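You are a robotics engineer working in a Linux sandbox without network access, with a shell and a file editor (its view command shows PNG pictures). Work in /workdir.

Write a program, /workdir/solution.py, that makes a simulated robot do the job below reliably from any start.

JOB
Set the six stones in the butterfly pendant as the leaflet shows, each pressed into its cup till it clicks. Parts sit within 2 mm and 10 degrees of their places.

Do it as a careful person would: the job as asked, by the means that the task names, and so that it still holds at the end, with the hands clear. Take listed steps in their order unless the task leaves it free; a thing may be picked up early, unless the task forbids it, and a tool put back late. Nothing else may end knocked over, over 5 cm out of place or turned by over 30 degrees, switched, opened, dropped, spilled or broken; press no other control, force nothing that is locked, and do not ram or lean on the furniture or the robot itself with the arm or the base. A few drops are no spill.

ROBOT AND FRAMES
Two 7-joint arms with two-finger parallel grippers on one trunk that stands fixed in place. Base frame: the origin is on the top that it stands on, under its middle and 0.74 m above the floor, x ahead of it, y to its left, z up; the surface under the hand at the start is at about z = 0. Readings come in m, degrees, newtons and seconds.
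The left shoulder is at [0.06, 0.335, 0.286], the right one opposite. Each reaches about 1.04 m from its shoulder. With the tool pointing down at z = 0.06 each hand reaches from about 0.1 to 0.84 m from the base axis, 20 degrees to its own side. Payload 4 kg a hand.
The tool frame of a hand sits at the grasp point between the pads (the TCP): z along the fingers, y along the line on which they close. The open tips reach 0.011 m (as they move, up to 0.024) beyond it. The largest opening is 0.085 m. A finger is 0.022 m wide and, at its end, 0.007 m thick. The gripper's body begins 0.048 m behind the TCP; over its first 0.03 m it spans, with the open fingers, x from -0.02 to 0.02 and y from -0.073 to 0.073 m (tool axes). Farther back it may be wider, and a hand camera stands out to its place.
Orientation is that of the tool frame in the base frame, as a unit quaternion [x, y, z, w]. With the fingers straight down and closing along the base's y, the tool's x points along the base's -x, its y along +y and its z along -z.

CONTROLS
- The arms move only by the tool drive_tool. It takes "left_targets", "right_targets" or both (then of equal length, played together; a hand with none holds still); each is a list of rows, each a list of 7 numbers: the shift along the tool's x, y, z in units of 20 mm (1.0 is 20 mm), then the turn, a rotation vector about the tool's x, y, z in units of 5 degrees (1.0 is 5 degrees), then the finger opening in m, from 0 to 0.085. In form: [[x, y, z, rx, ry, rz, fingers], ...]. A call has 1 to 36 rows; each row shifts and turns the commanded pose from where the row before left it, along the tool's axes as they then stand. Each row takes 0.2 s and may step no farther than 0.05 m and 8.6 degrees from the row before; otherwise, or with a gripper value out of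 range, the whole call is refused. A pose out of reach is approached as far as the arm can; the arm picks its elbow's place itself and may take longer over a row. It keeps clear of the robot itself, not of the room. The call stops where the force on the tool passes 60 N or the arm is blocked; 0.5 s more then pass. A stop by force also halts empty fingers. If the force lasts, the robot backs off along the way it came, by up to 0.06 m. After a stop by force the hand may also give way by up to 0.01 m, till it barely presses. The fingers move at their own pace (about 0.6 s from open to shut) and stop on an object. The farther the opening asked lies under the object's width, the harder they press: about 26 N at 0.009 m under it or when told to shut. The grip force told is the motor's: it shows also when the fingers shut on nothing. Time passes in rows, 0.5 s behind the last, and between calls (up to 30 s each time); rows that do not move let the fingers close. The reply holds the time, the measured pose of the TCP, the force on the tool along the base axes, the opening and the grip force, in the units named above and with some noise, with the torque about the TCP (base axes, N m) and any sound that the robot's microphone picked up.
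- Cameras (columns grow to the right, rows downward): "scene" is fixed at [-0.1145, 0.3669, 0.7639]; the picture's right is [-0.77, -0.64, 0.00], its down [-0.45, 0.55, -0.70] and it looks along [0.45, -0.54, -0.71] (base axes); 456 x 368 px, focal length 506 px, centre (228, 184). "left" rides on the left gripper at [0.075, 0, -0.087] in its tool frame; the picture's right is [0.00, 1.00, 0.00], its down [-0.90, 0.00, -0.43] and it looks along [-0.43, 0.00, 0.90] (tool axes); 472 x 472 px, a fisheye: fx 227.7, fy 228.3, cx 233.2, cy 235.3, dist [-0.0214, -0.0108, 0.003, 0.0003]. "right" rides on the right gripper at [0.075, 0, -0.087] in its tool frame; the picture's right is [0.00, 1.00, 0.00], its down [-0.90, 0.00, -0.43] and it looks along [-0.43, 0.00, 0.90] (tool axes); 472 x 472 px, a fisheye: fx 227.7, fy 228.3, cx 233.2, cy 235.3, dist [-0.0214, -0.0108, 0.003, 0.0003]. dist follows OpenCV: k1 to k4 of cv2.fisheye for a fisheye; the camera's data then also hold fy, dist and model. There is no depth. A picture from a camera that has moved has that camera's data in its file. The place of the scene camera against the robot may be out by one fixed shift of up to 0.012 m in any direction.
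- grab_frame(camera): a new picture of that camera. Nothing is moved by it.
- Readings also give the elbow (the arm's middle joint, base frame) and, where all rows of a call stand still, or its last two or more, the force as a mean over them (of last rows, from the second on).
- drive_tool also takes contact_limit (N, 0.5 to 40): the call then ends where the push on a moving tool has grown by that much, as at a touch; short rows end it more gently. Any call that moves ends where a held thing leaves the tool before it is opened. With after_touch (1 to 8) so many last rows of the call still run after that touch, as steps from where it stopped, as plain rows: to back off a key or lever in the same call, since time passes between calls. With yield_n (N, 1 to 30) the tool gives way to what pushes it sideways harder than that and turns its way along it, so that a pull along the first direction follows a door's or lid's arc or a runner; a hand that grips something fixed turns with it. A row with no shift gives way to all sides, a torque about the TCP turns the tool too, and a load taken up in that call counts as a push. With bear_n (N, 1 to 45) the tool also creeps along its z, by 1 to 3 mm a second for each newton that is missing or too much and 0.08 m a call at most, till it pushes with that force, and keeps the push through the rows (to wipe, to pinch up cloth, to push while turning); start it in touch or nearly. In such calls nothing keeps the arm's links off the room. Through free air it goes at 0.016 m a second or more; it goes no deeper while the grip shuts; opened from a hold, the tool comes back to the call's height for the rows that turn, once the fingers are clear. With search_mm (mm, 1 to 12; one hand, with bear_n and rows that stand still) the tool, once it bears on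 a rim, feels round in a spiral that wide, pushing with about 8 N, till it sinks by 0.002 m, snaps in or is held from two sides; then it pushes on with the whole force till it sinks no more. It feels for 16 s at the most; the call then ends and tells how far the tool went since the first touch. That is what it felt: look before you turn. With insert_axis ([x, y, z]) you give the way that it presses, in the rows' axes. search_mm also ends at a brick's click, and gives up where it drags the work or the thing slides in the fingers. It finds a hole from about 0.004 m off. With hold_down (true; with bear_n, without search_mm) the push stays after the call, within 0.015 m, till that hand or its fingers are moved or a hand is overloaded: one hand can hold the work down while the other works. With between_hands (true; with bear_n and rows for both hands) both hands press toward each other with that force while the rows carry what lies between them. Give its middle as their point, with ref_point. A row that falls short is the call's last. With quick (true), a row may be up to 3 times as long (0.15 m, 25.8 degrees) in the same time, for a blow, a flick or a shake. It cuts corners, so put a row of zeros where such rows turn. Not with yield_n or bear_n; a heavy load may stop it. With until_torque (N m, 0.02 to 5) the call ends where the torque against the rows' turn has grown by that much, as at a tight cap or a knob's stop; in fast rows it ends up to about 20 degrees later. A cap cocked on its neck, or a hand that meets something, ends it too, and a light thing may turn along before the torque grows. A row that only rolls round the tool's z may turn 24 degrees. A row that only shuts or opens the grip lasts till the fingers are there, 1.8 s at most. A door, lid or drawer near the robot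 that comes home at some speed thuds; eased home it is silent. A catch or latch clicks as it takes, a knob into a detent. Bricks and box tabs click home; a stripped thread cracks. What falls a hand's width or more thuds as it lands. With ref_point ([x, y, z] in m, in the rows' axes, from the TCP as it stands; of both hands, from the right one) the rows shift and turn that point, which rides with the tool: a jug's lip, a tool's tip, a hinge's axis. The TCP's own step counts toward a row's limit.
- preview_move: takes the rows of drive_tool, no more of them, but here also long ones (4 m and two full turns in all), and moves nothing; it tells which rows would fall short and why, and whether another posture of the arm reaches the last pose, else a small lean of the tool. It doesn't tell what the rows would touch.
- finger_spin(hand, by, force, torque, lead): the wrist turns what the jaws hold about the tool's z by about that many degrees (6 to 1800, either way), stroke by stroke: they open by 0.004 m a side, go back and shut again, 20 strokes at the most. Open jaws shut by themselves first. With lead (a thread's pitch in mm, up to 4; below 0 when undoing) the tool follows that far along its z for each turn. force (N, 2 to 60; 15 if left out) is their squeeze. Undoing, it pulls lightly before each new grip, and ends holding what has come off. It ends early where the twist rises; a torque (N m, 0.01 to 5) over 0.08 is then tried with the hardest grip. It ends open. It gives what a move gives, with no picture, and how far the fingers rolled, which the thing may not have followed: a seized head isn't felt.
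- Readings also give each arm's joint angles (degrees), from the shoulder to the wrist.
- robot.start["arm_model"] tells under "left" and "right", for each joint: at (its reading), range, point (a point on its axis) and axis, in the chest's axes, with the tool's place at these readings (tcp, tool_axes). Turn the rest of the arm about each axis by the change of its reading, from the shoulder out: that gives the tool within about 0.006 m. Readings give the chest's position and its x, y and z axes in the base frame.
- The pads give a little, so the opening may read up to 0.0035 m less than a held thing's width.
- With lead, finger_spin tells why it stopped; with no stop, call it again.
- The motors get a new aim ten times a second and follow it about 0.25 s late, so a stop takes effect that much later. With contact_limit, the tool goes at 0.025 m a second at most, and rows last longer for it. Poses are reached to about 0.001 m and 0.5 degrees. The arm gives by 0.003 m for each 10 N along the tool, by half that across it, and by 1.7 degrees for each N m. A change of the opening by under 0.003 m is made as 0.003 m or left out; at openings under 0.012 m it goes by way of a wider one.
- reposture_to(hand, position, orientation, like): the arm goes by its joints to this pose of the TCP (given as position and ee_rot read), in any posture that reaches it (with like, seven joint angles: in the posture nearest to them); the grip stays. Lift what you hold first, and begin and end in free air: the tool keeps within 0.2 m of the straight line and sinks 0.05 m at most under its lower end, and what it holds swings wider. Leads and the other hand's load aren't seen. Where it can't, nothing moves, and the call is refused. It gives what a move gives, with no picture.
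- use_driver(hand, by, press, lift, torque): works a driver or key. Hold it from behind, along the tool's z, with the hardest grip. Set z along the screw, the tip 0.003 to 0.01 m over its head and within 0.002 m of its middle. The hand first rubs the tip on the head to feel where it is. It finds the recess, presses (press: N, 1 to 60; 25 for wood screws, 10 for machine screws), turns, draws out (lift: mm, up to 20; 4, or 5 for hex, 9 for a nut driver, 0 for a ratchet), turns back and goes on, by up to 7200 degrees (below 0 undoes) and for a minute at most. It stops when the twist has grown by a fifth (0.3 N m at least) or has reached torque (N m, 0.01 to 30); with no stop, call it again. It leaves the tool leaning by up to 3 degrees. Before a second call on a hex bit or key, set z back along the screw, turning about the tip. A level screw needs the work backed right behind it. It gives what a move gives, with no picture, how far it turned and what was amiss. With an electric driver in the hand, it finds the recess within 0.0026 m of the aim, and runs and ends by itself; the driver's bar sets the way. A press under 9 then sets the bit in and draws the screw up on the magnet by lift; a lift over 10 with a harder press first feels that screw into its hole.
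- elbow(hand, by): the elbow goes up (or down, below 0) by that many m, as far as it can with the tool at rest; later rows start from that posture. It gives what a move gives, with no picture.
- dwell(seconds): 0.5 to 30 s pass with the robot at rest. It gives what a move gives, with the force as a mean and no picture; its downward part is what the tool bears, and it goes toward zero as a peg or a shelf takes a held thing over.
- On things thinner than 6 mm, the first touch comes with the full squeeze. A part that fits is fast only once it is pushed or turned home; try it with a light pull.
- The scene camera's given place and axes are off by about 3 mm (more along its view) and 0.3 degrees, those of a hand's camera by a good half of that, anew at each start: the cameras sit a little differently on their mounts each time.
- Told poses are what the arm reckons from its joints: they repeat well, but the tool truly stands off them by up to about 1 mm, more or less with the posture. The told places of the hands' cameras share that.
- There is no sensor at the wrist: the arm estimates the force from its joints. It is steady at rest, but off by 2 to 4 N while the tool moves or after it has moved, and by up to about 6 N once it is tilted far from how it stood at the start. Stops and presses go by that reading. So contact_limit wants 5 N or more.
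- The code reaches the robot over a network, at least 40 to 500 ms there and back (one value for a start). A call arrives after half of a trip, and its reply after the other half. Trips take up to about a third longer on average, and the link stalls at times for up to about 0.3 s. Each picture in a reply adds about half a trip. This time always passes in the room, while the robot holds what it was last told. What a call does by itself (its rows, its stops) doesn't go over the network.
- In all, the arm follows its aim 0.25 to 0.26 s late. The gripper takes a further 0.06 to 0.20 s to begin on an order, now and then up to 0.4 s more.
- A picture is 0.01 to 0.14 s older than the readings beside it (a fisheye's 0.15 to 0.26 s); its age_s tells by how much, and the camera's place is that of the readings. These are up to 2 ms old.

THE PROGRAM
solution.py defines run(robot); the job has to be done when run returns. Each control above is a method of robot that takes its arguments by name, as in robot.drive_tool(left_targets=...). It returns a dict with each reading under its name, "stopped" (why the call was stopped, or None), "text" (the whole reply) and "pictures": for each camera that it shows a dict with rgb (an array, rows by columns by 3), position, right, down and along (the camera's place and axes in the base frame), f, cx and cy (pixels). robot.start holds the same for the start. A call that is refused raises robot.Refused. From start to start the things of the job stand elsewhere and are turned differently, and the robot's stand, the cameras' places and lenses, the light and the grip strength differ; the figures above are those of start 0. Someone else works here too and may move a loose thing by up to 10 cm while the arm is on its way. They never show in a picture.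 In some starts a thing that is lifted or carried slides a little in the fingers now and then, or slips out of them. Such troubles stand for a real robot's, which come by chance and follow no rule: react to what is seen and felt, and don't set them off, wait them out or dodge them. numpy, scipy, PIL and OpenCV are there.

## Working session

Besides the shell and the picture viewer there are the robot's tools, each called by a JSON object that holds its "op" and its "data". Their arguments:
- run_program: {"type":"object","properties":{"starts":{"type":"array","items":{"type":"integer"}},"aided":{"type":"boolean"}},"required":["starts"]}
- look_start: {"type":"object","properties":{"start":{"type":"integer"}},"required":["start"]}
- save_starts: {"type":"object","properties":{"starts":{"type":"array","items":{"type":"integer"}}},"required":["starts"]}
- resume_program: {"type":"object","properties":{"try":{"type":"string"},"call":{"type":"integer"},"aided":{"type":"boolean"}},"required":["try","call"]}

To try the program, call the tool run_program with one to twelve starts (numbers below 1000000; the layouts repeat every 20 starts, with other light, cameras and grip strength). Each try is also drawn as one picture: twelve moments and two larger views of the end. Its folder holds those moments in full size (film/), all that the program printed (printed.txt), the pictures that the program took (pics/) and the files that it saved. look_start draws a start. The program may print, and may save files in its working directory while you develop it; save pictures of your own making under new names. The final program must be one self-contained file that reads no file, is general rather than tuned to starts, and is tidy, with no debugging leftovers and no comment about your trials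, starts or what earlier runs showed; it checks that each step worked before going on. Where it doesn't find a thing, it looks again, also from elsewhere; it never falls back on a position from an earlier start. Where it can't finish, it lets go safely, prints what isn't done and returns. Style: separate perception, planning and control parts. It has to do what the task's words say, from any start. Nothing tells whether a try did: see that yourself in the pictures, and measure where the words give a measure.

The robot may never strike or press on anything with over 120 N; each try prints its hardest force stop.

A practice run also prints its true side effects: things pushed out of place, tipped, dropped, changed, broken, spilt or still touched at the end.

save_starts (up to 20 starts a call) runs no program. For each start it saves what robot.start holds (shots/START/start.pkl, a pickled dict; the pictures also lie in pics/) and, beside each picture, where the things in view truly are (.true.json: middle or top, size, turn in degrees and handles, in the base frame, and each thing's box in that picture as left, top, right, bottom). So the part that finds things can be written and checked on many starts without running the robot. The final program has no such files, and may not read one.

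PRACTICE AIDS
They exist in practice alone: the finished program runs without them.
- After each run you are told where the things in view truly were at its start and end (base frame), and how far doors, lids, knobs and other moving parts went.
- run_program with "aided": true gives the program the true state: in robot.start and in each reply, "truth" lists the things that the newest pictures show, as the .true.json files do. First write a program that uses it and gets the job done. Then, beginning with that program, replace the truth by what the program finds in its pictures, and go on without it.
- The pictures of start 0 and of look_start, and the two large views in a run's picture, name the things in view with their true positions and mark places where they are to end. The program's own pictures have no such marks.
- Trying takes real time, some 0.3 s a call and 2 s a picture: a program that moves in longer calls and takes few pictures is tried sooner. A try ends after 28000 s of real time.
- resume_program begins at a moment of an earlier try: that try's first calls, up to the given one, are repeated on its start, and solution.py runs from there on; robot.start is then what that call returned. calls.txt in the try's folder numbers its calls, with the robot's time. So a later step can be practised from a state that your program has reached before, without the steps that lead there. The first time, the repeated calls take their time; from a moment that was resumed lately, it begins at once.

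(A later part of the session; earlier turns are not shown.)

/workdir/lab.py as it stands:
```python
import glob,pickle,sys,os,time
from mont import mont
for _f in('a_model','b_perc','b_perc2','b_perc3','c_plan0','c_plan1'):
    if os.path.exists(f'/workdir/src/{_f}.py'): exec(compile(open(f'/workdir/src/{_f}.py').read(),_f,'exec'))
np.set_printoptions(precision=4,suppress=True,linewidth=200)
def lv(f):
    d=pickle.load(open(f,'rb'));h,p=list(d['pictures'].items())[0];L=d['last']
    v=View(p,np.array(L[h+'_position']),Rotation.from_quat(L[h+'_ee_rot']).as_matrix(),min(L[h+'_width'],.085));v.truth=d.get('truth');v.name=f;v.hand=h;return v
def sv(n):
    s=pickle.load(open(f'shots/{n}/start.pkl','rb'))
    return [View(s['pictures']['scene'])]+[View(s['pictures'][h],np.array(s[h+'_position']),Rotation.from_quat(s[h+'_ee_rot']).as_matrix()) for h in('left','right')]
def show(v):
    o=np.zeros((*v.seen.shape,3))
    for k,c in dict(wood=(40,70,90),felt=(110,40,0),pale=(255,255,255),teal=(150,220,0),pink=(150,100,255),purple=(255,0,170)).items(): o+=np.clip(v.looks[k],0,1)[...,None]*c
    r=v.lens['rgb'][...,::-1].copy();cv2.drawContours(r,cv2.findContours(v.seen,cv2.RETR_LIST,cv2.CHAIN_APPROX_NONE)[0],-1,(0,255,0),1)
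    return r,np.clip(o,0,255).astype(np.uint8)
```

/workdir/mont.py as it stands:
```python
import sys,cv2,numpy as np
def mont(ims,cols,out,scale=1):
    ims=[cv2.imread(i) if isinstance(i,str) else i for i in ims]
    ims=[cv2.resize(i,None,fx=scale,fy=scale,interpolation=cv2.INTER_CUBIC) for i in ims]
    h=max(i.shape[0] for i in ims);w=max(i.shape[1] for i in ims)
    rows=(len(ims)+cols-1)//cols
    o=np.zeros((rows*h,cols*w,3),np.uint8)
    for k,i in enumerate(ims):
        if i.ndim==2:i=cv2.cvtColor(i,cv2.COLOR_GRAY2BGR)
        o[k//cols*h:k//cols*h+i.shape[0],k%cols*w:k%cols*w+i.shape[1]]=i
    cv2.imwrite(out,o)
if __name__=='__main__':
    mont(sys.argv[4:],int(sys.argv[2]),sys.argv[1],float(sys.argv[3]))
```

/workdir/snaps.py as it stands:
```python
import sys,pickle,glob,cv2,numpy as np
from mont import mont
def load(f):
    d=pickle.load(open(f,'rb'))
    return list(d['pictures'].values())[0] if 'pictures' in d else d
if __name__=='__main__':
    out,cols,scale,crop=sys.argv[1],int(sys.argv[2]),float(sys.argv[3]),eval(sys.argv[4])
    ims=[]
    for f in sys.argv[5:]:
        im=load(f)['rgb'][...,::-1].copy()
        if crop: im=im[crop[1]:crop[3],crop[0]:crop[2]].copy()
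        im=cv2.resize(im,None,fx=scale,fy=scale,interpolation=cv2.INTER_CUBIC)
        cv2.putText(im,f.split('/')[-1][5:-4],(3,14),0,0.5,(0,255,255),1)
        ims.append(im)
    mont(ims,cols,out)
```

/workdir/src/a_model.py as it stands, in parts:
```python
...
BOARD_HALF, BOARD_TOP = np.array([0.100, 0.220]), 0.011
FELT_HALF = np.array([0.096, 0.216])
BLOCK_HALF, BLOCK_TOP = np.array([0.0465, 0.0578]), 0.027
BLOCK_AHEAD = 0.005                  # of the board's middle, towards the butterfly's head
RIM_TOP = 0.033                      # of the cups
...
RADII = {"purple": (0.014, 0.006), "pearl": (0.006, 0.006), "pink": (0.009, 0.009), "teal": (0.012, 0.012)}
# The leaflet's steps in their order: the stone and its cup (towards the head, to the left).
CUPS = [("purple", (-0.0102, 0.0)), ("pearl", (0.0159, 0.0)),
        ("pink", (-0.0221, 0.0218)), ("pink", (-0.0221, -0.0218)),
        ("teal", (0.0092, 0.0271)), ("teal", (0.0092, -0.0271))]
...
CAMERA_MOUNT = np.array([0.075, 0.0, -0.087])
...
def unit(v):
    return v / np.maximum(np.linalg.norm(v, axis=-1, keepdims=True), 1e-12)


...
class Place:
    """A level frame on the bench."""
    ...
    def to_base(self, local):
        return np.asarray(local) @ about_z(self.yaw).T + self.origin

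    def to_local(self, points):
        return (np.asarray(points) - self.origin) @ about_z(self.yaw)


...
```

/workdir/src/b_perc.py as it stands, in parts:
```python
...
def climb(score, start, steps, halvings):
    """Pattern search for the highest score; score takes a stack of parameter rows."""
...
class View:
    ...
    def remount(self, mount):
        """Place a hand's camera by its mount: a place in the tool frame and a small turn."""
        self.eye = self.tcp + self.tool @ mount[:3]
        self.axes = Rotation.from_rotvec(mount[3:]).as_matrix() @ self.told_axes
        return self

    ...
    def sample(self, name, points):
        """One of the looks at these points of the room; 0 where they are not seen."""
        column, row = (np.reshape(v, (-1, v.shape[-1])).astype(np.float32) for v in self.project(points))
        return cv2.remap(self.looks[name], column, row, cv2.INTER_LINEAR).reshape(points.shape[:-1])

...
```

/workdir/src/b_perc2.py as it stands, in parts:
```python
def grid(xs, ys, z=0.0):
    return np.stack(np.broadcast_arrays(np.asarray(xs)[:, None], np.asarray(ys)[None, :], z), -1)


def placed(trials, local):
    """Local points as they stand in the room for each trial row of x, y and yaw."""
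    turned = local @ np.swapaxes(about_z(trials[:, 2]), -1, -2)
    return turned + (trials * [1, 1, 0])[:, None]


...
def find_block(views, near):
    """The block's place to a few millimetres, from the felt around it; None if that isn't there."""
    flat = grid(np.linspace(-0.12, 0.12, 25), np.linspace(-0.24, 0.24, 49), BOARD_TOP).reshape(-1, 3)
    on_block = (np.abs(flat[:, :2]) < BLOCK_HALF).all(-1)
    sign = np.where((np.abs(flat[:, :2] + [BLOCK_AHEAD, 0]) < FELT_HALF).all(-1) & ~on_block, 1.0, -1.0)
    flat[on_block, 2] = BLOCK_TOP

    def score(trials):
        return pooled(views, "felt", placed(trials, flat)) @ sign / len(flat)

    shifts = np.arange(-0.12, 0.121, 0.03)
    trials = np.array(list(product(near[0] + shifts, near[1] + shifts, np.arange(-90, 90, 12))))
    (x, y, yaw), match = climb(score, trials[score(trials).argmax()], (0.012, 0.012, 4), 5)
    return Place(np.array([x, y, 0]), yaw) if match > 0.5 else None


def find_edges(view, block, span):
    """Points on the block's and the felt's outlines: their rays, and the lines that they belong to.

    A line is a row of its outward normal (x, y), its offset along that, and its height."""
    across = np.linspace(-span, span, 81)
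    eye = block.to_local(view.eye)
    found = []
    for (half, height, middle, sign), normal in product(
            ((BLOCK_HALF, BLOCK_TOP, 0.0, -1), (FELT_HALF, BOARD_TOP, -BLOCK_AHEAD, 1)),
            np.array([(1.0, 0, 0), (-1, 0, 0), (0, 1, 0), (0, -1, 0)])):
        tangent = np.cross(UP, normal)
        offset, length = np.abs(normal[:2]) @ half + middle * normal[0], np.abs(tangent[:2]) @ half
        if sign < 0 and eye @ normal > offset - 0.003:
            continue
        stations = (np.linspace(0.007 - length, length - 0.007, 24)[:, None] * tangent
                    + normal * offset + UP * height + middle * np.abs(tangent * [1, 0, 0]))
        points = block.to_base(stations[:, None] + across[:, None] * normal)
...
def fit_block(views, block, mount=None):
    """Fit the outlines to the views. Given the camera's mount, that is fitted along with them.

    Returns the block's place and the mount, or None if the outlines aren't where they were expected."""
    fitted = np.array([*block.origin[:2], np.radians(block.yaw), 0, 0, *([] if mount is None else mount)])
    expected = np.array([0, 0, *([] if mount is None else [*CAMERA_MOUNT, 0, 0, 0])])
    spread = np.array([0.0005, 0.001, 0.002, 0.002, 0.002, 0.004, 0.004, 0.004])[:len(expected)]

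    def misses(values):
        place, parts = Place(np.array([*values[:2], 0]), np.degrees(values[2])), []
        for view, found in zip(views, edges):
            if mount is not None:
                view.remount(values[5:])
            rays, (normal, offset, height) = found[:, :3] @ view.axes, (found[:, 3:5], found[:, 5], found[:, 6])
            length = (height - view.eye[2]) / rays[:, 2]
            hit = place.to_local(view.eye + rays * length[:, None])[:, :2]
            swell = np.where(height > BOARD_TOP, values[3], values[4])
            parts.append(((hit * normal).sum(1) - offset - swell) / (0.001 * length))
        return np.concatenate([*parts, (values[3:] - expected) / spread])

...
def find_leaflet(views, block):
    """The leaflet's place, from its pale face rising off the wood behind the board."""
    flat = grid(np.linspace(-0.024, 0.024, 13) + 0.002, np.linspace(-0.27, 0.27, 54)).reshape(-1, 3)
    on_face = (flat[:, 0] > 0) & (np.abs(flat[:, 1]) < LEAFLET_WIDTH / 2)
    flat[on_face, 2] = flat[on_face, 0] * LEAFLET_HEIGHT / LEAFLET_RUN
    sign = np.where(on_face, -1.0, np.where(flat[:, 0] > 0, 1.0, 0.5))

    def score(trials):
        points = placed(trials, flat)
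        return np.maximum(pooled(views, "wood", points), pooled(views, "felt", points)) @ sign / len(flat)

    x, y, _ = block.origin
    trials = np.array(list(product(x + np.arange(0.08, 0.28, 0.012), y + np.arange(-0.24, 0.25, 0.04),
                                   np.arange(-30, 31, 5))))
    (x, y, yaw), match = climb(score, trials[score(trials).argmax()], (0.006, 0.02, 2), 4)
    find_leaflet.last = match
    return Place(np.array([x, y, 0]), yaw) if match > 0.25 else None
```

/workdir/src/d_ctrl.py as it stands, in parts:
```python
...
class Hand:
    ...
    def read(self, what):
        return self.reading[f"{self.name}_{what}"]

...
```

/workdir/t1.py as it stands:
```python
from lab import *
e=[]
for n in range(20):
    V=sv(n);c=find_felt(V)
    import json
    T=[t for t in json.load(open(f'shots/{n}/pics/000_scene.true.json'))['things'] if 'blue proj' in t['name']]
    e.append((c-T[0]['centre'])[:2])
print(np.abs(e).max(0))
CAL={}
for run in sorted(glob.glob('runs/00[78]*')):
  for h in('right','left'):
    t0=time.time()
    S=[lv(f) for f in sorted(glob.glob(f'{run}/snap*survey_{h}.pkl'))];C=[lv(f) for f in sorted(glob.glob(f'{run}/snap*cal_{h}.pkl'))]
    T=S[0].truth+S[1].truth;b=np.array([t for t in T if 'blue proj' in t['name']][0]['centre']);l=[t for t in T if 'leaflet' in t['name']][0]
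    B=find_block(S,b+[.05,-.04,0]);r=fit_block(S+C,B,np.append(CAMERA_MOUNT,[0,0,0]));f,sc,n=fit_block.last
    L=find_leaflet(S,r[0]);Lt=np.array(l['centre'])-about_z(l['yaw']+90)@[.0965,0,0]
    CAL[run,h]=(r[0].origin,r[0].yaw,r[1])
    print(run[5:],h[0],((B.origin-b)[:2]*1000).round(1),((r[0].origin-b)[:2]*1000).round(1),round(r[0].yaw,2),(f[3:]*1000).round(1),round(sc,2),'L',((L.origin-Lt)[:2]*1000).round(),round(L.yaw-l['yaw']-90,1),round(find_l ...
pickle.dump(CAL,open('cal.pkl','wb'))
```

```bash
cd /workdir && sed -i 's/FELT_HALF = np.array(\[0.096, 0.216\])/FELT_HALF = np.array([0.094, 0.214])/' src/a_model.py && python3 - <<'EOF'
s=open('src/b_perc2.py').read()
s=s.replace('''def placed(''','''def scattered(half_x, half_y, count, z=0.0):
    """Points strewn evenly over a rectangle, no two of them in one row or column."""
    shares = np.arange(count)[:, None] * [0.7548777, 0.5698403] % 1
    return np.column_stack([(2 * shares - 1) * [half_x, half_y], np.full(count, z)])


def placed(''')
s=s.replace("grid(np.linspace(-0.12, 0.12, 25), np.linspace(-0.24, 0.24, 49), BOARD_TOP).reshape(-1, 3)","scattered(0.12, 0.24, 1200, BOARD_TOP)")
s=s.replace("grid(np.linspace(-0.024, 0.024, 13) + 0.002, np.linspace(-0.27, 0.27, 54)).reshape(-1, 3)","scattered(0.024, 0.27, 700)")
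open('src/b_perc2.py','w').write(s)
EOF
python3 t1.py | cut -c1-150 | head -8; cat > t2.py <<'EOF'
from lab import *
CAL=pickle.load(open('cal.pkl','rb'))
import collections
R=collections.defaultdict(list)
for (run,h),(o,yaw,m) in CAL.items():
    B=Place(o,yaw)
    for f in glob.glob(f'{run}/snap*_survey_{h}.pkl')+glob.glob(f'{run}/snap*_cal_{h}.pkl'):
        v=lv(f).remount(m);e=find_edges(v,B,.004);r=e[:,:3]@v.axes;hit=B.to_local(v.eye+r*((e[:,6]-v.eye[2])/r[:,2])[:,None])[:,:2]
        d=(hit*e[:,3:5]).sum(1)-e[:,5]
        for k in np.unique(e[:,3:],axis=0): R[('cal' in f,*k.round(4).tolist())].append(np.median(d[(e[:,3:]==k).all(1)])*1000)
for k in sorted(R): print(k,len(R[k]),np.mean(R[k]).round(2),np.std(R[k]).round(2))
EOF
python3 t2.py
```

```text
[0.0025 0.0075]
007_start6 r [3.  1.9] [ 4.7 -0. ] -0.03 [ -0.   -0.7  74.4  -1.5 -88.7   1.4  -2.7   2.3] 0.94 L [ 2. -6.] -0.2 0.65 1.1
007_start6 l [ 5.2 -0.9] [4.9 0.4] 0.05 [  0.2  -0.4  75.3   0.6 -89.4  -1.1  -1.    1.2] 0.84 L [ 3. -4.] -0.1 0.66 0.9
008_start13 r [ 3.9 -0.2] [4.6 0.5] 0.08 [  0.1  -0.3  76.    1.1 -85.1   3.6   0.5   1.3] 0.89 L [4. 1.] -0.0 0.66 0.9
008_start13 l [ 5.1 -0.7] [5.  0.2] 0.09 [  0.2  -0.1  75.7   2.  -87.2   3.7   0.5   2.1] 0.84 L [ 4. -2.] -0.2 0.67 1.0
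008_start14 r [3.6 2.2] [ 4.2 -0.1] -0.09 [  0.   -0.4  75.5  -1.3 -88.7   2.8   2.3  -3.9] 0.92 L [ 3. -1.] -0.5 0.67 1.0
008_start14 l [4.3 1.5] [5.5 1.3] 0.15 [  0.3  -0.1  74.9  -0.3 -91.1   3.7  -6.4   2.7] 0.81 L [4. 2.] -0.1 0.67 0.9
008_start15 r [4.9 1. ] [ 4.9 -0.2] 0.05 [  0.1  -0.5  76.   -0.4 -89.1   1.5  -0.3   1.5] 0.91 L [ 3. -4.] 0.6 0.67 0.9
(False, -1.0, 0.0, 0.099, 0.011) 28 -0.54 0.22
(False, 0.0, -1.0, 0.0578, 0.027) 14 0.03 0.16
(False, 0.0, -1.0, 0.214, 0.011) 14 -0.33 0.26
(False, 0.0, 1.0, 0.0578, 0.027) 14 0.04 0.11
(False, 0.0, 1.0, 0.214, 0.011) 15 -0.84 0.31
(False, 1.0, 0.0, 0.0465, 0.027) 28 0.15 0.12
(False, 1.0, 0.0, 0.089, 0.011) 28 -0.76 0.26
(True, -1.0, 0.0, 0.0465, 0.027) 42 0.3 0.12
(True, -1.0, 0.0, 0.099, 0.011) 42 -0.21 0.2
(True, 0.0, -1.0, 0.0578, 0.027) 42 -0.02 0.15
(True, 0.0, -1.0, 0.214, 0.011) 17 -0.59 0.53
(True, 0.0, 1.0, 0.0578, 0.027) 42 0.0 0.16
(True, 0.0, 1.0, 0.214, 0.011) 17 0.12 0.6
(True, 1.0, 0.0, 0.0465, 0.027) 42 0.29 0.13
(True, 1.0, 0.0, 0.089, 0.011) 42 -0.1 0.21
```

```bash
cd /workdir && sed -i 's/np.array(\[0.0465, 0.0578\])/np.array([0.0468, 0.0578])/' src/a_model.py && python3 - <<'EOF'
s=open('src/b_perc2.py').read()
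s=s.replace("""            swell = np.where(height > BOARD_TOP, values[3], values[4])
            parts.append(((hit * normal).sum(1) - offset - swell) / (0.001 * length))""","""            bleed = np.where(height > BOARD_TOP, values[3], values[4])
            parts.append((((hit * normal).sum(1) - offset) / length - bleed) / 0.001)""")
s=s.replace("[0.0005, 0.001, 0.002, 0.002, 0.002,","[0.002, 0.002, 0.002, 0.002, 0.002,")
open('src/b_perc2.py','w').write(s)
EOF
python3 t1.py | cut -c1-130 | tail -14; python3 t2.py; cat > t3.py <<'EOF'
from lab import *
CAL=pickle.load(open('cal.pkl','rb'))
G=[];I=[];ims=[]
g=np.arange(-0.045,0.045,0.0001);g2=np.arange(-0.048,0.048,0.0001)
for (run,h),(o,yaw,m) in CAL.items():
    B=Place(o,yaw)
    for f in glob.glob(f'{run}/snap*_cal_{h}.pkl'):
        v=lv(f).remount(m);P=B.to_base(grid(-g,-g2,RIM_TOP))
        L=v.sample('light',P);gy,gx=np.gradient(cv2.GaussianBlur(L,(0,0),1));G.append(np.hypot(gx,gy));I.append(L)
G=np.mean(G,0);I=np.mean(I,0);np.save('v/G.npy',G);np.save('v/I.npy',I)
mont([cv2.normalize(x,None,0,255,cv2.NORM_MINMAX).astype(np.uint8) for x in(I,G)],2,'v/a.png')
EOF
python3 t3.py
```

```text
007_start6 r [2.8 1.8] [ 4.8 -0. ] -0.01 [ -0.8  -2.7  74.5  -1.5 -88.6   1.6  -2.9   2.5] 0.54 L [ 2. -6.] 0.0 0.65 1.0
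007_start6 l [ 5.9 -0.5] [4.9 0.4] 0.07 [ -0.6  -2.2  75.2   0.6 -89.1  -1.2  -1.1   1.4] 0.65 L [ 3. -4.] -0.1 0.66 0.9
008_start13 r [ 4.  -0.3] [4.7 0.5] 0.1 [ -0.7  -2.1  75.9   1.1 -84.8   3.8   0.1   1.6] 0.64 L [4. 1.] 0.1 0.66 1.0
008_start13 l [ 4.7 -0.7] [5.  0.2] 0.08 [ -0.9  -1.2  75.6   1.9 -86.8   3.7   0.5   2.2] 0.6 L [ 3. -2.] -0.0 0.67 0.9
008_start14 r [3.7 2.1] [ 4.3 -0.1] -0.1 [ -0.7  -1.7  75.5  -1.3 -88.7   2.8   2.3  -4.1] 0.71 L [ 3. -1.] -0.5 0.67 0.9
008_start14 l [4.2 1.6] [5.5 1.3] 0.16 [ -0.7  -1.9  74.7  -0.3 -90.4   3.6  -6.6   3. ] 0.58 L [4. 2.] -0.1 0.67 0.9
008_start15 r [ 4.4 -0.2] [ 4.9 -0.1] 0.05 [ -0.7  -2.1  76.   -0.4 -89.    1.6  -0.3   1.4] 0.72 L [ 3. -4.] 0.6 0.67 0.9
008_start15 l [2.2 1.3] [4.7 0.3] 0.17 [ -0.9  -1.9  73.8  -0.3 -86.7   3.4  -1.9   1.9] 0.51 L [ 4. -3.] 0.7 0.66 1.0
008_start17 r [ 5.9 -0.3] [5.6 0.2] -0.01 [ -1.   -1.3  75.1   0.1 -85.2   1.9  -1.7  -5.2] 0.71 L [4. 3.] -0.0 0.65 1.0
008_start17 l [ 5.6 -1.1] [5.9 0.1] 0.05 [ -0.6  -2.8  74.3   1.7 -86.1   0.5  -0.8  -1.7] 0.65 L [ 4. -2.] 0.3 0.66 0.9
008_start18 r [ 5.1 -2.5] [4.8 0.3] 0.13 [ -0.7  -2.1  75.3   0.3 -91.3   1.9  -2.7   1.6] 0.49 L [3. 0.] 0.5 0.66 0.8
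008_start18 l [ 4.8 -2.3] [4.7 0.2] 0.02 [ -0.9  -2.3  75.3   0.5 -88.    2.5  -1.9  -4. ] 0.56 L [ 3. -0.] 0.3 0.66 0.9
008_start4 r [ 4.8 -2.9] [ 4.9 -0.1] -0.05 [ -1.1  -1.8  74.5   0.5 -89.3  -0.1  -1.7  -2.2] 0.56 L [ 3. -5.] 0.2 0.64 0.9
008_start4 l [ 4.  -0.7] [5.4 0.1] -0.03 [ -0.6  -1.6  74.9   0.2 -84.5   4.6   0.1  -3. ] 0.59 L [4. 2.] 0.2 0.64 0.9
(False, -1.0, 0.0, 0.0468, 0.027) 1 0.31 0.0
(False, -1.0, 0.0, 0.099, 0.011) 28 -0.66 0.21
(False, 0.0, -1.0, 0.0578, 0.027) 14 -0.19 0.16
(False, 0.0, -1.0, 0.214, 0.011) 14 -0.42 0.23
(False, 0.0, 1.0, 0.0578, 0.027) 14 -0.19 0.24
(False, 0.0, 1.0, 0.214, 0.011) 16 -1.04 0.49
(False, 1.0, 0.0, 0.0468, 0.027) 28 -0.21 0.14
(False, 1.0, 0.0, 0.089, 0.011) 28 -0.91 0.25
(True, -1.0, 0.0, 0.0468, 0.027) 42 -0.1 0.08
(True, -1.0, 0.0, 0.099, 0.011) 42 -0.42 0.15
(True, 0.0, -1.0, 0.0578, 0.027) 42 -0.16 0.1
(True, 0.0, -1.0, 0.214, 0.011) 16 -1.02 0.27
(True, 0.0, 1.0, 0.0578, 0.027) 42 -0.14 0.11
(True, 0.0, 1.0, 0.214, 0.011) 14 -0.15 0.53
(True, 1.0, 0.0, 0.0468, 0.027) 42 -0.13 0.11
(True, 1.0, 0.0, 0.089, 0.011) 42 -0.3 0.17
```

View /workdir/v/a.png

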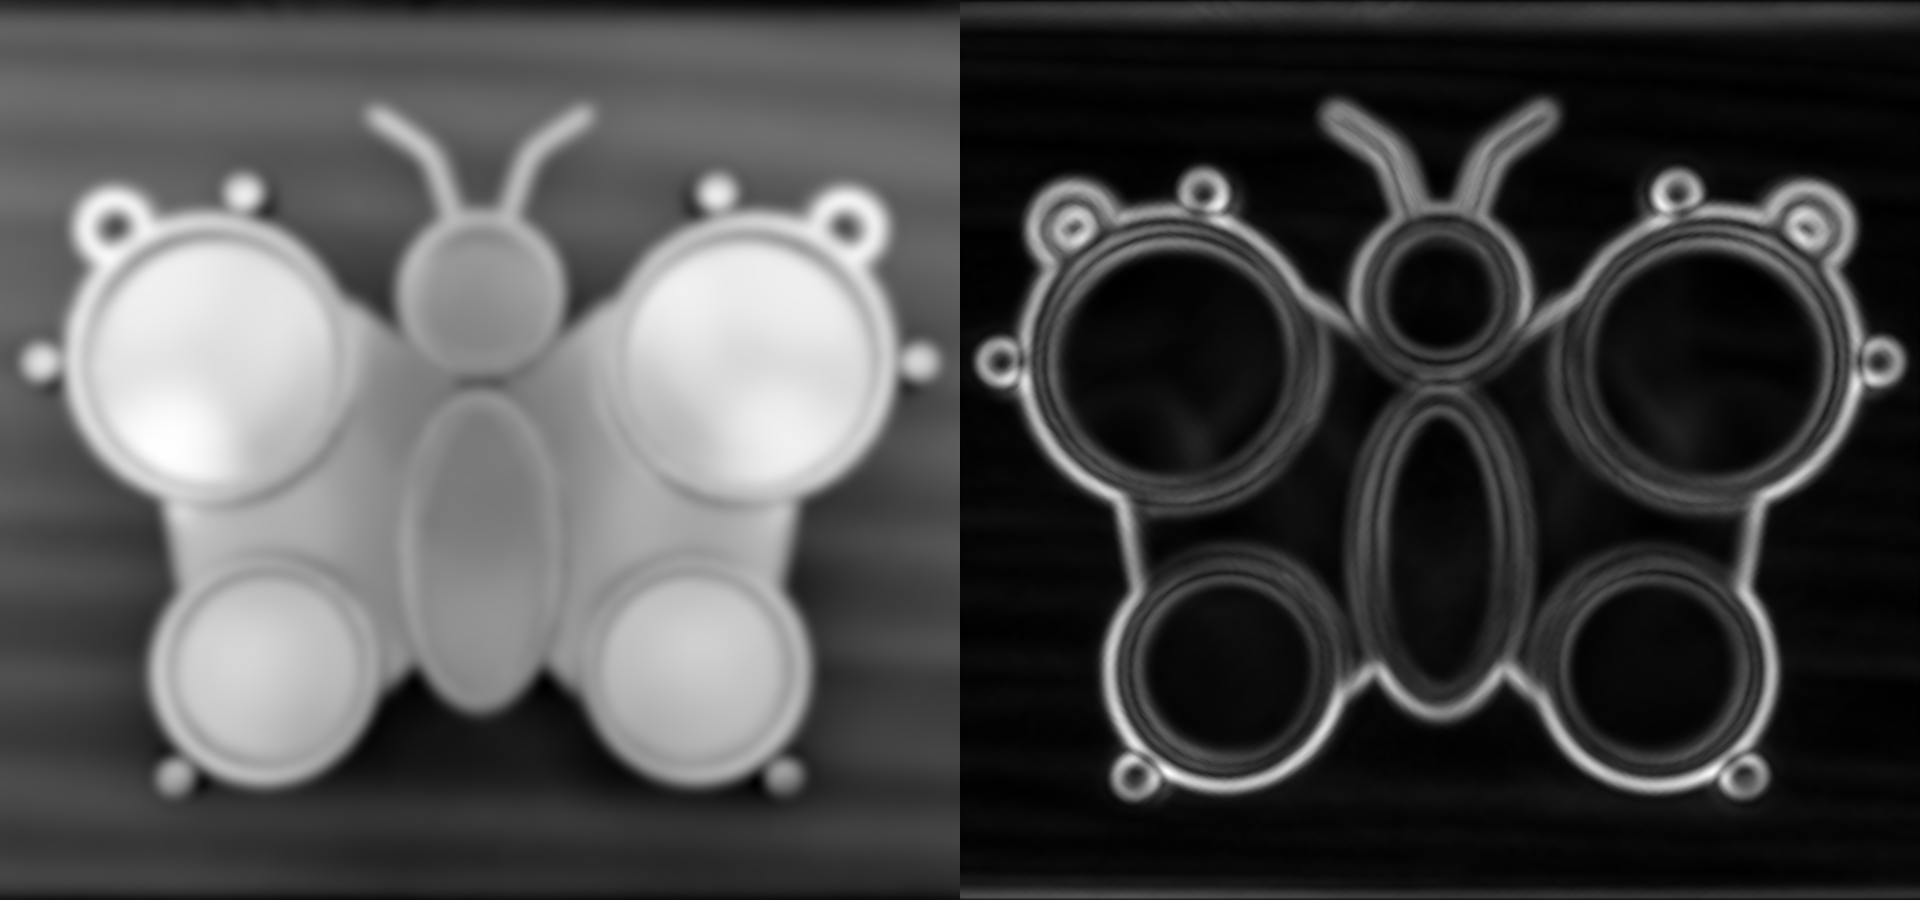

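```bash
cd /workdir && cat > t4.py <<'EOF'
from lab import *
I=np.load('v/I.npy')
def S(x,y): return ndimage.map_coordinates(I,[(0.045-x)/1e-4,(0.048-y)/1e-4],order=1)
a=np.linspace(0,2*np.pi,120,endpoint=False)
for k,(cx,cy) in CUPS:
    r=RADII[k]
    def sc(T):
        f=lambda d:S(T[:,:1]+(r[0]+T[:,2:3]+d)*np.cos(a),T[:,1:2]+(r[1]+T[:,3:4]+d)*np.sin(a))
        return (np.clip(f(0)-f(-.001),-.1,.1)+np.clip(f(0)-f(.001),-.1,.1)).mean(1)
    print(k,climb(sc,[cx,cy,.0018,.0018],[.0002]*4,5)[0]*1000)
EOF
python3 t4.py; python3 -c "
import pickle
d=pickle.load(open('/workdir/runs/006_start3/snap_009_pinkafter.pkl','rb'));print(d.keys(),d['last'].keys())"; cd /workdir; python3 snaps.py v/a.png 4 1 None runs/006_start3/snap_00[1346]*pkl runs/006_start3/snap_0{07,09,10,12}*pkl
```

```text
purple [-9.6815  0.0185  0.9688  1.5149]
pearl [15.6599 -0.0534  1.5516  1.1474]
pink [-21.7079  21.3812   1.5304   1.5052]
pink [-21.7157 -21.3742   1.5423   1.5612]
teal [ 9.1678 26.9209  1.6349  1.6948]
teal [  9.2489 -26.9517   1.5437   1.7289]
dict_keys(['stopped', 'text', 'taken', 'truth', 'pictures', 'last']) dict_keys(['stopped', 'text', 't', 'left_position', 'left_ee_rot', 'left_force', 'left_torque', 'left_width', 'left_finger_force', 'left_joint angles', 'left_elbow', 'right_position', 'right_ee_rot', 'right_force', 'right_torque', 'right_width', 'right_finger_force', 'right_joint angles', 'right_elbow', "right joints allow a turn about the tool's z of", 'chest position', 'chest axes', 'truth'])
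```

View /workdir/v/a.png

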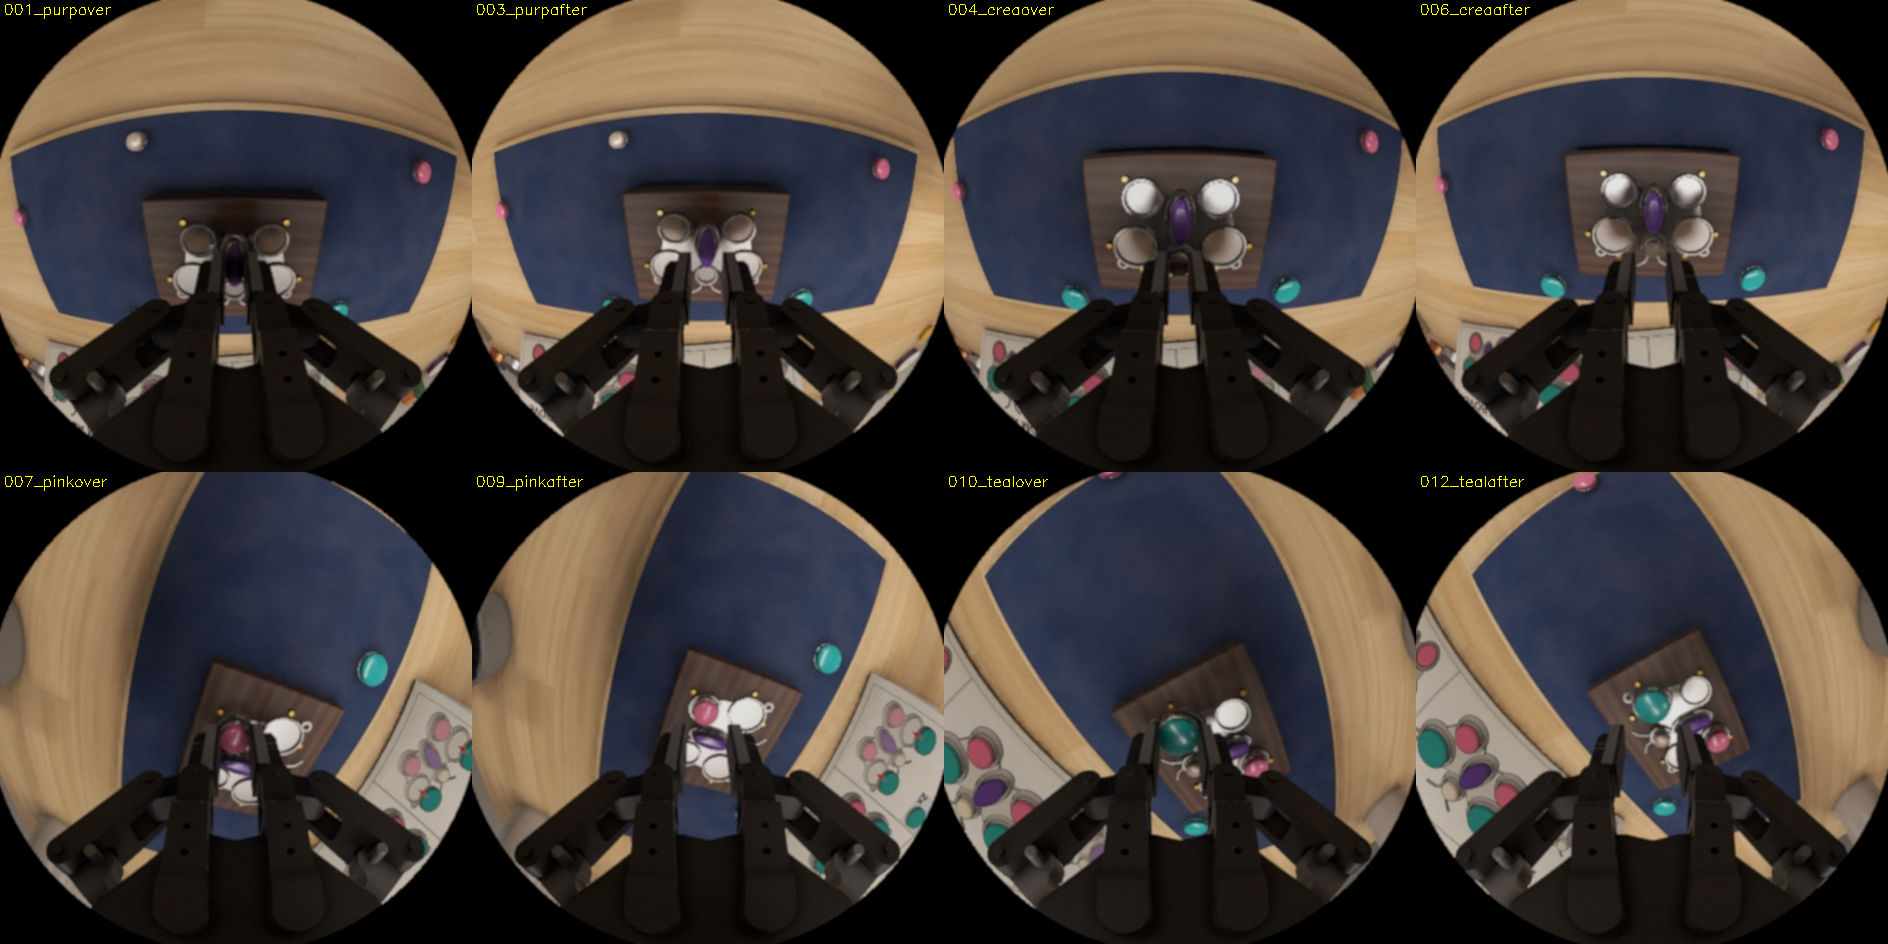

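```bash
cd /workdir && python3 - <<'EOF'
s=open('src/a_model.py').read()
a=s.index('CUPS = [');b=s.index('SIDE = ')
s=s[:a]+'''CUPS = [("purple", (-0.0101, 0.0)), ("pearl", (0.0159, 0.0)),
        ("pink", (-0.0219, 0.0216)), ("pink", (-0.0219, -0.0216)),
        ("teal", (0.0092, 0.0270)), ("teal", (0.0092, -0.0270))]

'''+s[b:]
open('src/a_model.py','w').write(s)
EOF
cat >> src/b_perc2.py <<'EOF'


RH, RC, RD, RR = 0.0323, 0.15, 0.0011, 0.0017
def fit_pendant(views, block, filled=()):
    """The pendant's place among its pins, from the bright ridges of its rims, and how well they show."""
    ridge, outward = [], []
    for kind, cup in CUPS:
        angle = np.linspace(0, 2 * np.pi, int(5000 * sum(RADII[kind])), endpoint=False)
        circle = np.stack([np.cos(angle), np.sin(angle), 0 * angle], -1)
        radii = np.array([*RADII[kind], 1]) + RR
        ridge.append(circle * radii + [*cup, RH])
        outward.append(unit(circle / radii))
    ridge, outward = np.concatenate(ridge), np.concatenate(outward)
    shown = []
    for view in views:
        sight = block.to_local(view.eye) - ridge
        higher = ridge + sight / sight[:, 2:] * 0.006
        free = view.sample("seen", block.to_base(ridge)[None])[0] > 0.99
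        for kind, cup in (CUPS[step] for step in filled):
            free &= np.linalg.norm((higher[:, :2] - cup) / (np.array(RADII[kind]) + 0.001), axis=1) > 1
        shown.append(free)

    def score(trials):
        total = 0
        for view, free in zip(views, shown):
            inner, top, outer = (view.sample("light", placed(trials, ridge + outward * way)) for way in (-RD, 0, RD))
            total += (np.tanh((top - inner) / RC) + np.tanh((top - outer) / RC)) @ free
        return total / max(2 * np.sum(shown), 1)

    shifts = np.linspace(-0.0016, 0.0016, 5)
    trials = np.array(list(product(shifts, shifts, np.linspace(-4, 4, 5)))) + [*block.origin[:2], block.yaw]
    (x, y, yaw), match = climb(score, trials[score(trials).argmax()], (0.0004, 0.0004, 1), 4)
    return Place(np.array([x, y, 0]), yaw), match
EOF
cat > t5.py <<'EOF'
from lab import *
import lab
CAL=pickle.load(open('cal.pkl','rb'));D=[]
for (run,h),(o,yaw,m) in CAL.items():
    for f in glob.glob(f'{run}/snap*_cal_{h}.pkl'):
        v=lv(f).remount(m);D.append((v,fit_block([v],Place(o,yaw))[0],Place(o,yaw)))
for P in eval(sys.argv[1]):
    lab.RH,lab.RC,lab.RD,lab.RR=P;E=[]
    for v,B,B0 in D:
        p,m=fit_pendant([v],B);m2=fit_pendant([v],Place(B.to_base([-.01,0,0]),B.yaw+180))[1]
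        E.append([*(B.to_local(p.origin)[:2]*1000),p.yaw-B.yaw,m,m2,*(B0.to_local(B.origin)[:2]*1000)])
    E=np.array(E);print(P,E.mean(0).round(2),E.std(0).round(2),np.abs(E[:,:3]).max(0).round(2),E[:,3].min().round(2),E[:,4].max().round(2))
EOF
python3 t5.py "[(h,c,d,r) for h in(.0323,.033) for c in(.15,.4) for d in(.0011,) for r in(.0015,.0017,.0019)]"
```

```text
(0.0323, 0.15, 0.0011, 0.0015) [ 0.07 -0.    0.05  0.38  0.05  0.01  0.01] [0.2  0.18 0.16 0.05 0.01 0.07 0.09] [0.36 0.33 0.44] 0.27 0.07
(0.0323, 0.15, 0.0011, 0.0017) [ 0.08 -0.    0.04  0.41  0.05  0.01  0.01] [0.23 0.2  0.13 0.06 0.01 0.07 0.09] [0.38 0.37 0.41] 0.27 0.07
(0.0323, 0.15, 0.0011, 0.0019) [ 0.08 -0.    0.01  0.37  0.04  0.01  0.01] [0.28 0.23 0.12 0.07 0.01 0.07 0.09] [0.46 0.47 0.34] 0.22 0.06
(0.0323, 0.4, 0.0011, 0.0015) [ 0.07 -0.01  0.04  0.24  0.03  0.01  0.01] [0.22 0.18 0.18 0.04 0.01 0.07 0.09] [0.37 0.35 0.5 ] 0.16 0.04
(0.0323, 0.4, 0.0011, 0.0017) [ 0.06 -0.01  0.04  0.27  0.03  0.01  0.01] [0.23 0.18 0.13 0.05 0.01 0.07 0.09] [0.41 0.35 0.37] 0.18 0.04
(0.0323, 0.4, 0.0011, 0.0019) [ 0.05 -0.01  0.04  0.26  0.03  0.01  0.01] [0.26 0.21 0.11 0.05 0.01 0.07 0.09] [0.46 0.41 0.36] 0.17 0.05
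(0.033, 0.15, 0.0011, 0.0015) [ 0.04 -0.    0.05  0.4   0.05  0.01  0.01] [0.13 0.16 0.15 0.06 0.01 0.07 0.09] [0.28 0.37 0.39] 0.28 0.07
(0.033, 0.15, 0.0011, 0.0017) [0.05 0.   0.03 0.4  0.05 0.01 0.01] [0.16 0.16 0.11 0.06 0.01 0.07 0.09] [0.3  0.36 0.31] 0.26 0.07
(0.033, 0.15, 0.0011, 0.0019) [ 0.03 -0.01  0.01  0.34  0.04  0.01  0.01] [0.22 0.19 0.13 0.07 0.01 0.07 0.09] [0.46 0.42 0.39] 0.2 0.08
(0.033, 0.4, 0.0011, 0.0015) [ 0.02 -0.02  0.04  0.26  0.03  0.01  0.01] [0.13 0.14 0.16 0.04 0.01 0.07 0.09] [0.28 0.37 0.42] 0.18 0.04
(0.033, 0.4, 0.0011, 0.0017) [ 0.02 -0.01  0.04  0.28  0.03  0.01  0.01] [0.15 0.14 0.11 0.05 0.01 0.07 0.09] [0.35 0.29 0.31] 0.19 0.04
(0.033, 0.4, 0.0011, 0.0019) [ 0.01 -0.01  0.03  0.25  0.03  0.01  0.01] [0.18 0.17 0.1  0.05 0.01 0.07 0.09] [0.42 0.35 0.32] 0.17 0.05
```

```bash
cd /workdir && cat > t6.py <<'EOF'
from lab import *
CAL=pickle.load(open('cal.pkl','rb'));D=[]
for (run,h),(o,yaw,m) in CAL.items():
    V=[lv(f).remount(m) for f in glob.glob(f'{run}/snap*_{h}.pkl')];B=Place(o,yaw)
    E=[find_edges(v,B,.004) for v in V]
    for v in V: v.looks=None
    D.append((V,E,np.array([*o[:2],np.radians(yaw),0,0,*m])))
def res(x,g,V,E):
    P=Place(np.array([*x[:2],0]),np.degrees(x[2]));o=[]
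    for v,e in zip(V,E):
        v.remount(x[5:]);r=e[:,:3]@v.axes;blk=e[:,6]>.02;n=e[:,3:5]
        hgt=e[:,6]+np.where(blk,g[0],g[1]);L=(hgt-v.eye[2])/r[:,2];hit=P.to_local(v.eye+r*L[:,None])[:,:2]
        off=e[:,5]+np.where(blk,np.abs(n)@g[2:4],np.abs(n)@g[4:6]+n[:,0]*g[6])
        k=(L<.35)
        d=(((hit*n).sum(1)-off)/L-np.where(blk,x[3],x[4]))/.001*(-r[:,2]);o.append(d[(L<.4)|True])
    return np.concatenate(o+[(x[3:]-[0,0,*CAMERA_MOUNT,0,0,0])/[.002,.002,.002,.002,.002,.004,.004,.004]*3])
X=np.concatenate([np.zeros(7)]+[d[2] for d in D])
from scipy.sparse import lil_matrix
n=[len(res(d[2],np.zeros(7),*d[:2])) for d in D];Sp=lil_matrix((sum(n),len(X)));Sp[:,:7]=1
for i in range(len(D)): Sp[sum(n[:i]):sum(n[:i+1]),7+11*i:18+11*i]=1
s=optimize.least_squares(lambda X:np.concatenate([res(X[7+11*i:18+11*i],X[:7],*d[:2]) for i,d in enumerate(D)]),X,jac_sparsity=Sp,loss='soft_l1',x_scale=.001,max_nfev=40)
print('hblk hfelt bx by fx fy fo',s.x[:7]*1000,np.median(np.abs(s.fun)));Y=s.x[7:].reshape(-1,11);print((Y[:,3:]*1000).round(1),(Y[:,3:].mean(0)*1000).round(1))
EOF
python3 t6.py
```

```text
hblk hfelt bx by fx fy fo [-0.7897 -0.695  -0.078  -0.1035  0.0842  0.0552  0.0642] 0.5831350128919873
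[[ -0.1  -3.1  74.1  -1.6 -88.1   0.3  -2.9   2.1]
 [  0.4  -2.2  75.1   0.3 -88.7  -1.5  -2.6   0.6]
 [ -0.   -2.2  76.    1.1 -84.1   4.    0.7  -0.4]
 [ -0.4  -1.7  75.5   1.9 -86.    3.3   0.5   1.8]
 [  0.   -2.1  75.6  -1.4 -88.    3.2   1.9  -4.1]
 [  0.1  -2.1  75.   -0.4 -89.6   4.8  -6.6   0.6]
 [  0.   -2.4  76.1  -0.4 -88.3   2.2  -0.3   1.5]
 [ -0.7  -2.7  73.9  -0.4 -85.7   4.3  -1.6   0.4]
 [ -0.1  -1.5  75.2   0.  -84.5   2.4  -2.1  -5.4]
 [  0.9  -2.6  74.5   1.6 -85.7   1.5  -0.9  -1.2]
 [  0.1  -2.5  75.4   0.3 -90.6   2.5  -2.9   1.5]
 [  0.1  -2.4  75.5   0.5 -87.4   3.4  -2.   -4.6]
 [ -0.3  -2.   74.6   0.5 -88.6   0.4  -2.1  -2.3]
 [  0.6  -1.3  75.3   0.1 -84.    5.6  -1.2  -2.1]] [  0.   -2.2  75.1   0.2 -87.1   2.6  -1.6  -0.8]
```

```bash
cd /workdir && python3 t5.py "[(h,c,d,r) for h in(.0335,.034,.0345) for c in(.25,) for d in(.0011,.0013) for r in(.0016,)]"
```

```text
(0.0335, 0.25, 0.0011, 0.0016) [ 0.   -0.01  0.04  0.34  0.04  0.01  0.01] [0.09 0.12 0.12 0.06 0.01 0.07 0.09] [0.27 0.3  0.31] 0.24 0.05
(0.0335, 0.25, 0.0013, 0.0016) [ 0.02 -0.02  0.05  0.36  0.04  0.01  0.01] [0.1  0.17 0.15 0.06 0.01 0.07 0.09] [0.25 0.37 0.38] 0.24 0.06
(0.034, 0.25, 0.0011, 0.0016) [-0.03 -0.01  0.03  0.33  0.04  0.01  0.01] [0.06 0.12 0.11 0.06 0.01 0.07 0.09] [0.22 0.37 0.31] 0.23 0.06
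(0.034, 0.25, 0.0013, 0.0016) [-0.01 -0.02  0.04  0.34  0.04  0.01  0.01] [0.08 0.17 0.15 0.06 0.01 0.07 0.09] [0.22 0.43 0.38] 0.23 0.06
(0.0345, 0.25, 0.0011, 0.0016) [-0.07 -0.02  0.03  0.31  0.04  0.01  0.01] [0.09 0.11 0.1  0.06 0.01 0.07 0.09] [0.27 0.4  0.25] 0.21 0.06
(0.0345, 0.25, 0.0013, 0.0016) [-0.04 -0.02  0.03  0.32  0.04  0.01  0.01] [0.09 0.16 0.15 0.06 0.01 0.07 0.09] [0.22 0.46 0.37] 0.21 0.06
```

```bash
cd /workdir && python3 - <<'EOF'
s=open('src/b_perc2.py').read()
s=s.replace("((BLOCK_HALF, BLOCK_TOP, 0.0, -1), (FELT_HALF, BOARD_TOP, -BLOCK_AHEAD, 1)),","((BLOCK_HALF, BLOCK_TOP - BEVEL, 0.0, -1), (FELT_HALF, BOARD_TOP - BEVEL, -BLOCK_AHEAD, 1)),")
s=s.replace("RH, RC, RD, RR = 0.0323, 0.15, 0.0011, 0.0017","RH, RC, RD, RR = 0.033, 0.25, 0.0011, 0.0016")
open('src/b_perc2.py','w').write(s)
s=open('src/a_model.py').read()
s=s.replace("np.array([0.0468, 0.0578]), 0.027\n","np.array([0.0467, 0.0577]), 0.027\nBEVEL = 0.0008                       # the outlines of felt and block lie this far under their tops\n")
open('src/a_model.py','w').write(s)
EOF
python3 t1.py >/dev/null; python3 t3.py; python3 t4.py; python3 - <<'EOF'
from lab import *
CAL=pickle.load(open('cal.pkl','rb'))
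g=np.arange(-0.045,0.045,0.0001);g2=np.arange(-0.048,0.048,0.0001)
V=[(lv(f).remount(m),Place(o,yaw)) for (run,h),(o,yaw,m) in CAL.items() for f in glob.glob(f'{run}/snap*_cal_{h}.pkl')]
a=np.linspace(0,2*np.pi,120,endpoint=False)
for z in(.029,.030,.031):
  I=np.mean([np.hypot(*np.gradient(cv2.GaussianBlur(v.sample('light',B.to_base(grid(-g,-g2,z))),(0,0),1))) for v,B in V],0)
  def S(x,y): return ndimage.map_coordinates(I,[(0.045-x)/1e-4,(0.048-y)/1e-4],order=1)
  for k,(cx,cy) in CUPS[:3]+CUPS[4:5]:
    r=RADII[k]
    def sc(T): return S(T[:,:1]+(r[0]+T[:,2:3])*np.cos(a),T[:,1:2]+(r[1]+T[:,2:3])*np.sin(a)).mean(1)
    b,m=climb(sc,[cx,cy,-.0004],[.0001]*3,5);print(z,k,(b*1000).round(2),round(m*100,2))
EOF
```

```text
purple [-9.6522  0.0034  0.9008  1.5056]
pearl [15.5244 -0.0418  1.4846  1.1204]
pink [-21.674   21.3013   1.5113   1.4841]
pink [-21.6591 -21.2949   1.4861   1.51  ]
teal [ 9.0765 26.8185  1.5413  1.5913]
teal [  9.1172 -26.8449   1.4847   1.6287]
0.029 purple [-9.89  0.05  0.43] 1.73
0.029 pearl [16.53 -0.12  0.48] 1.84
0.029 pink [-21.84  21.53   0.28] 1.78
0.029 teal [ 9.22 26.9   0.51] 2.24
0.03 purple [-10.01   0.09   0.23] 1.77
0.03 pearl [16.26 -0.1   0.44] 1.9
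0.03 pink [-21.89  21.54   0.12] 1.87
0.03 teal [ 9.06 26.91  0.31] 2.35
0.031 purple [-9.99  0.03  0.1 ] 1.81
0.031 pearl [15.78 -0.03  0.21] 1.96
0.031 pink [-21.89  21.44   0.04] 1.95
0.031 teal [ 9.05 26.88  0.15] 2.41
```

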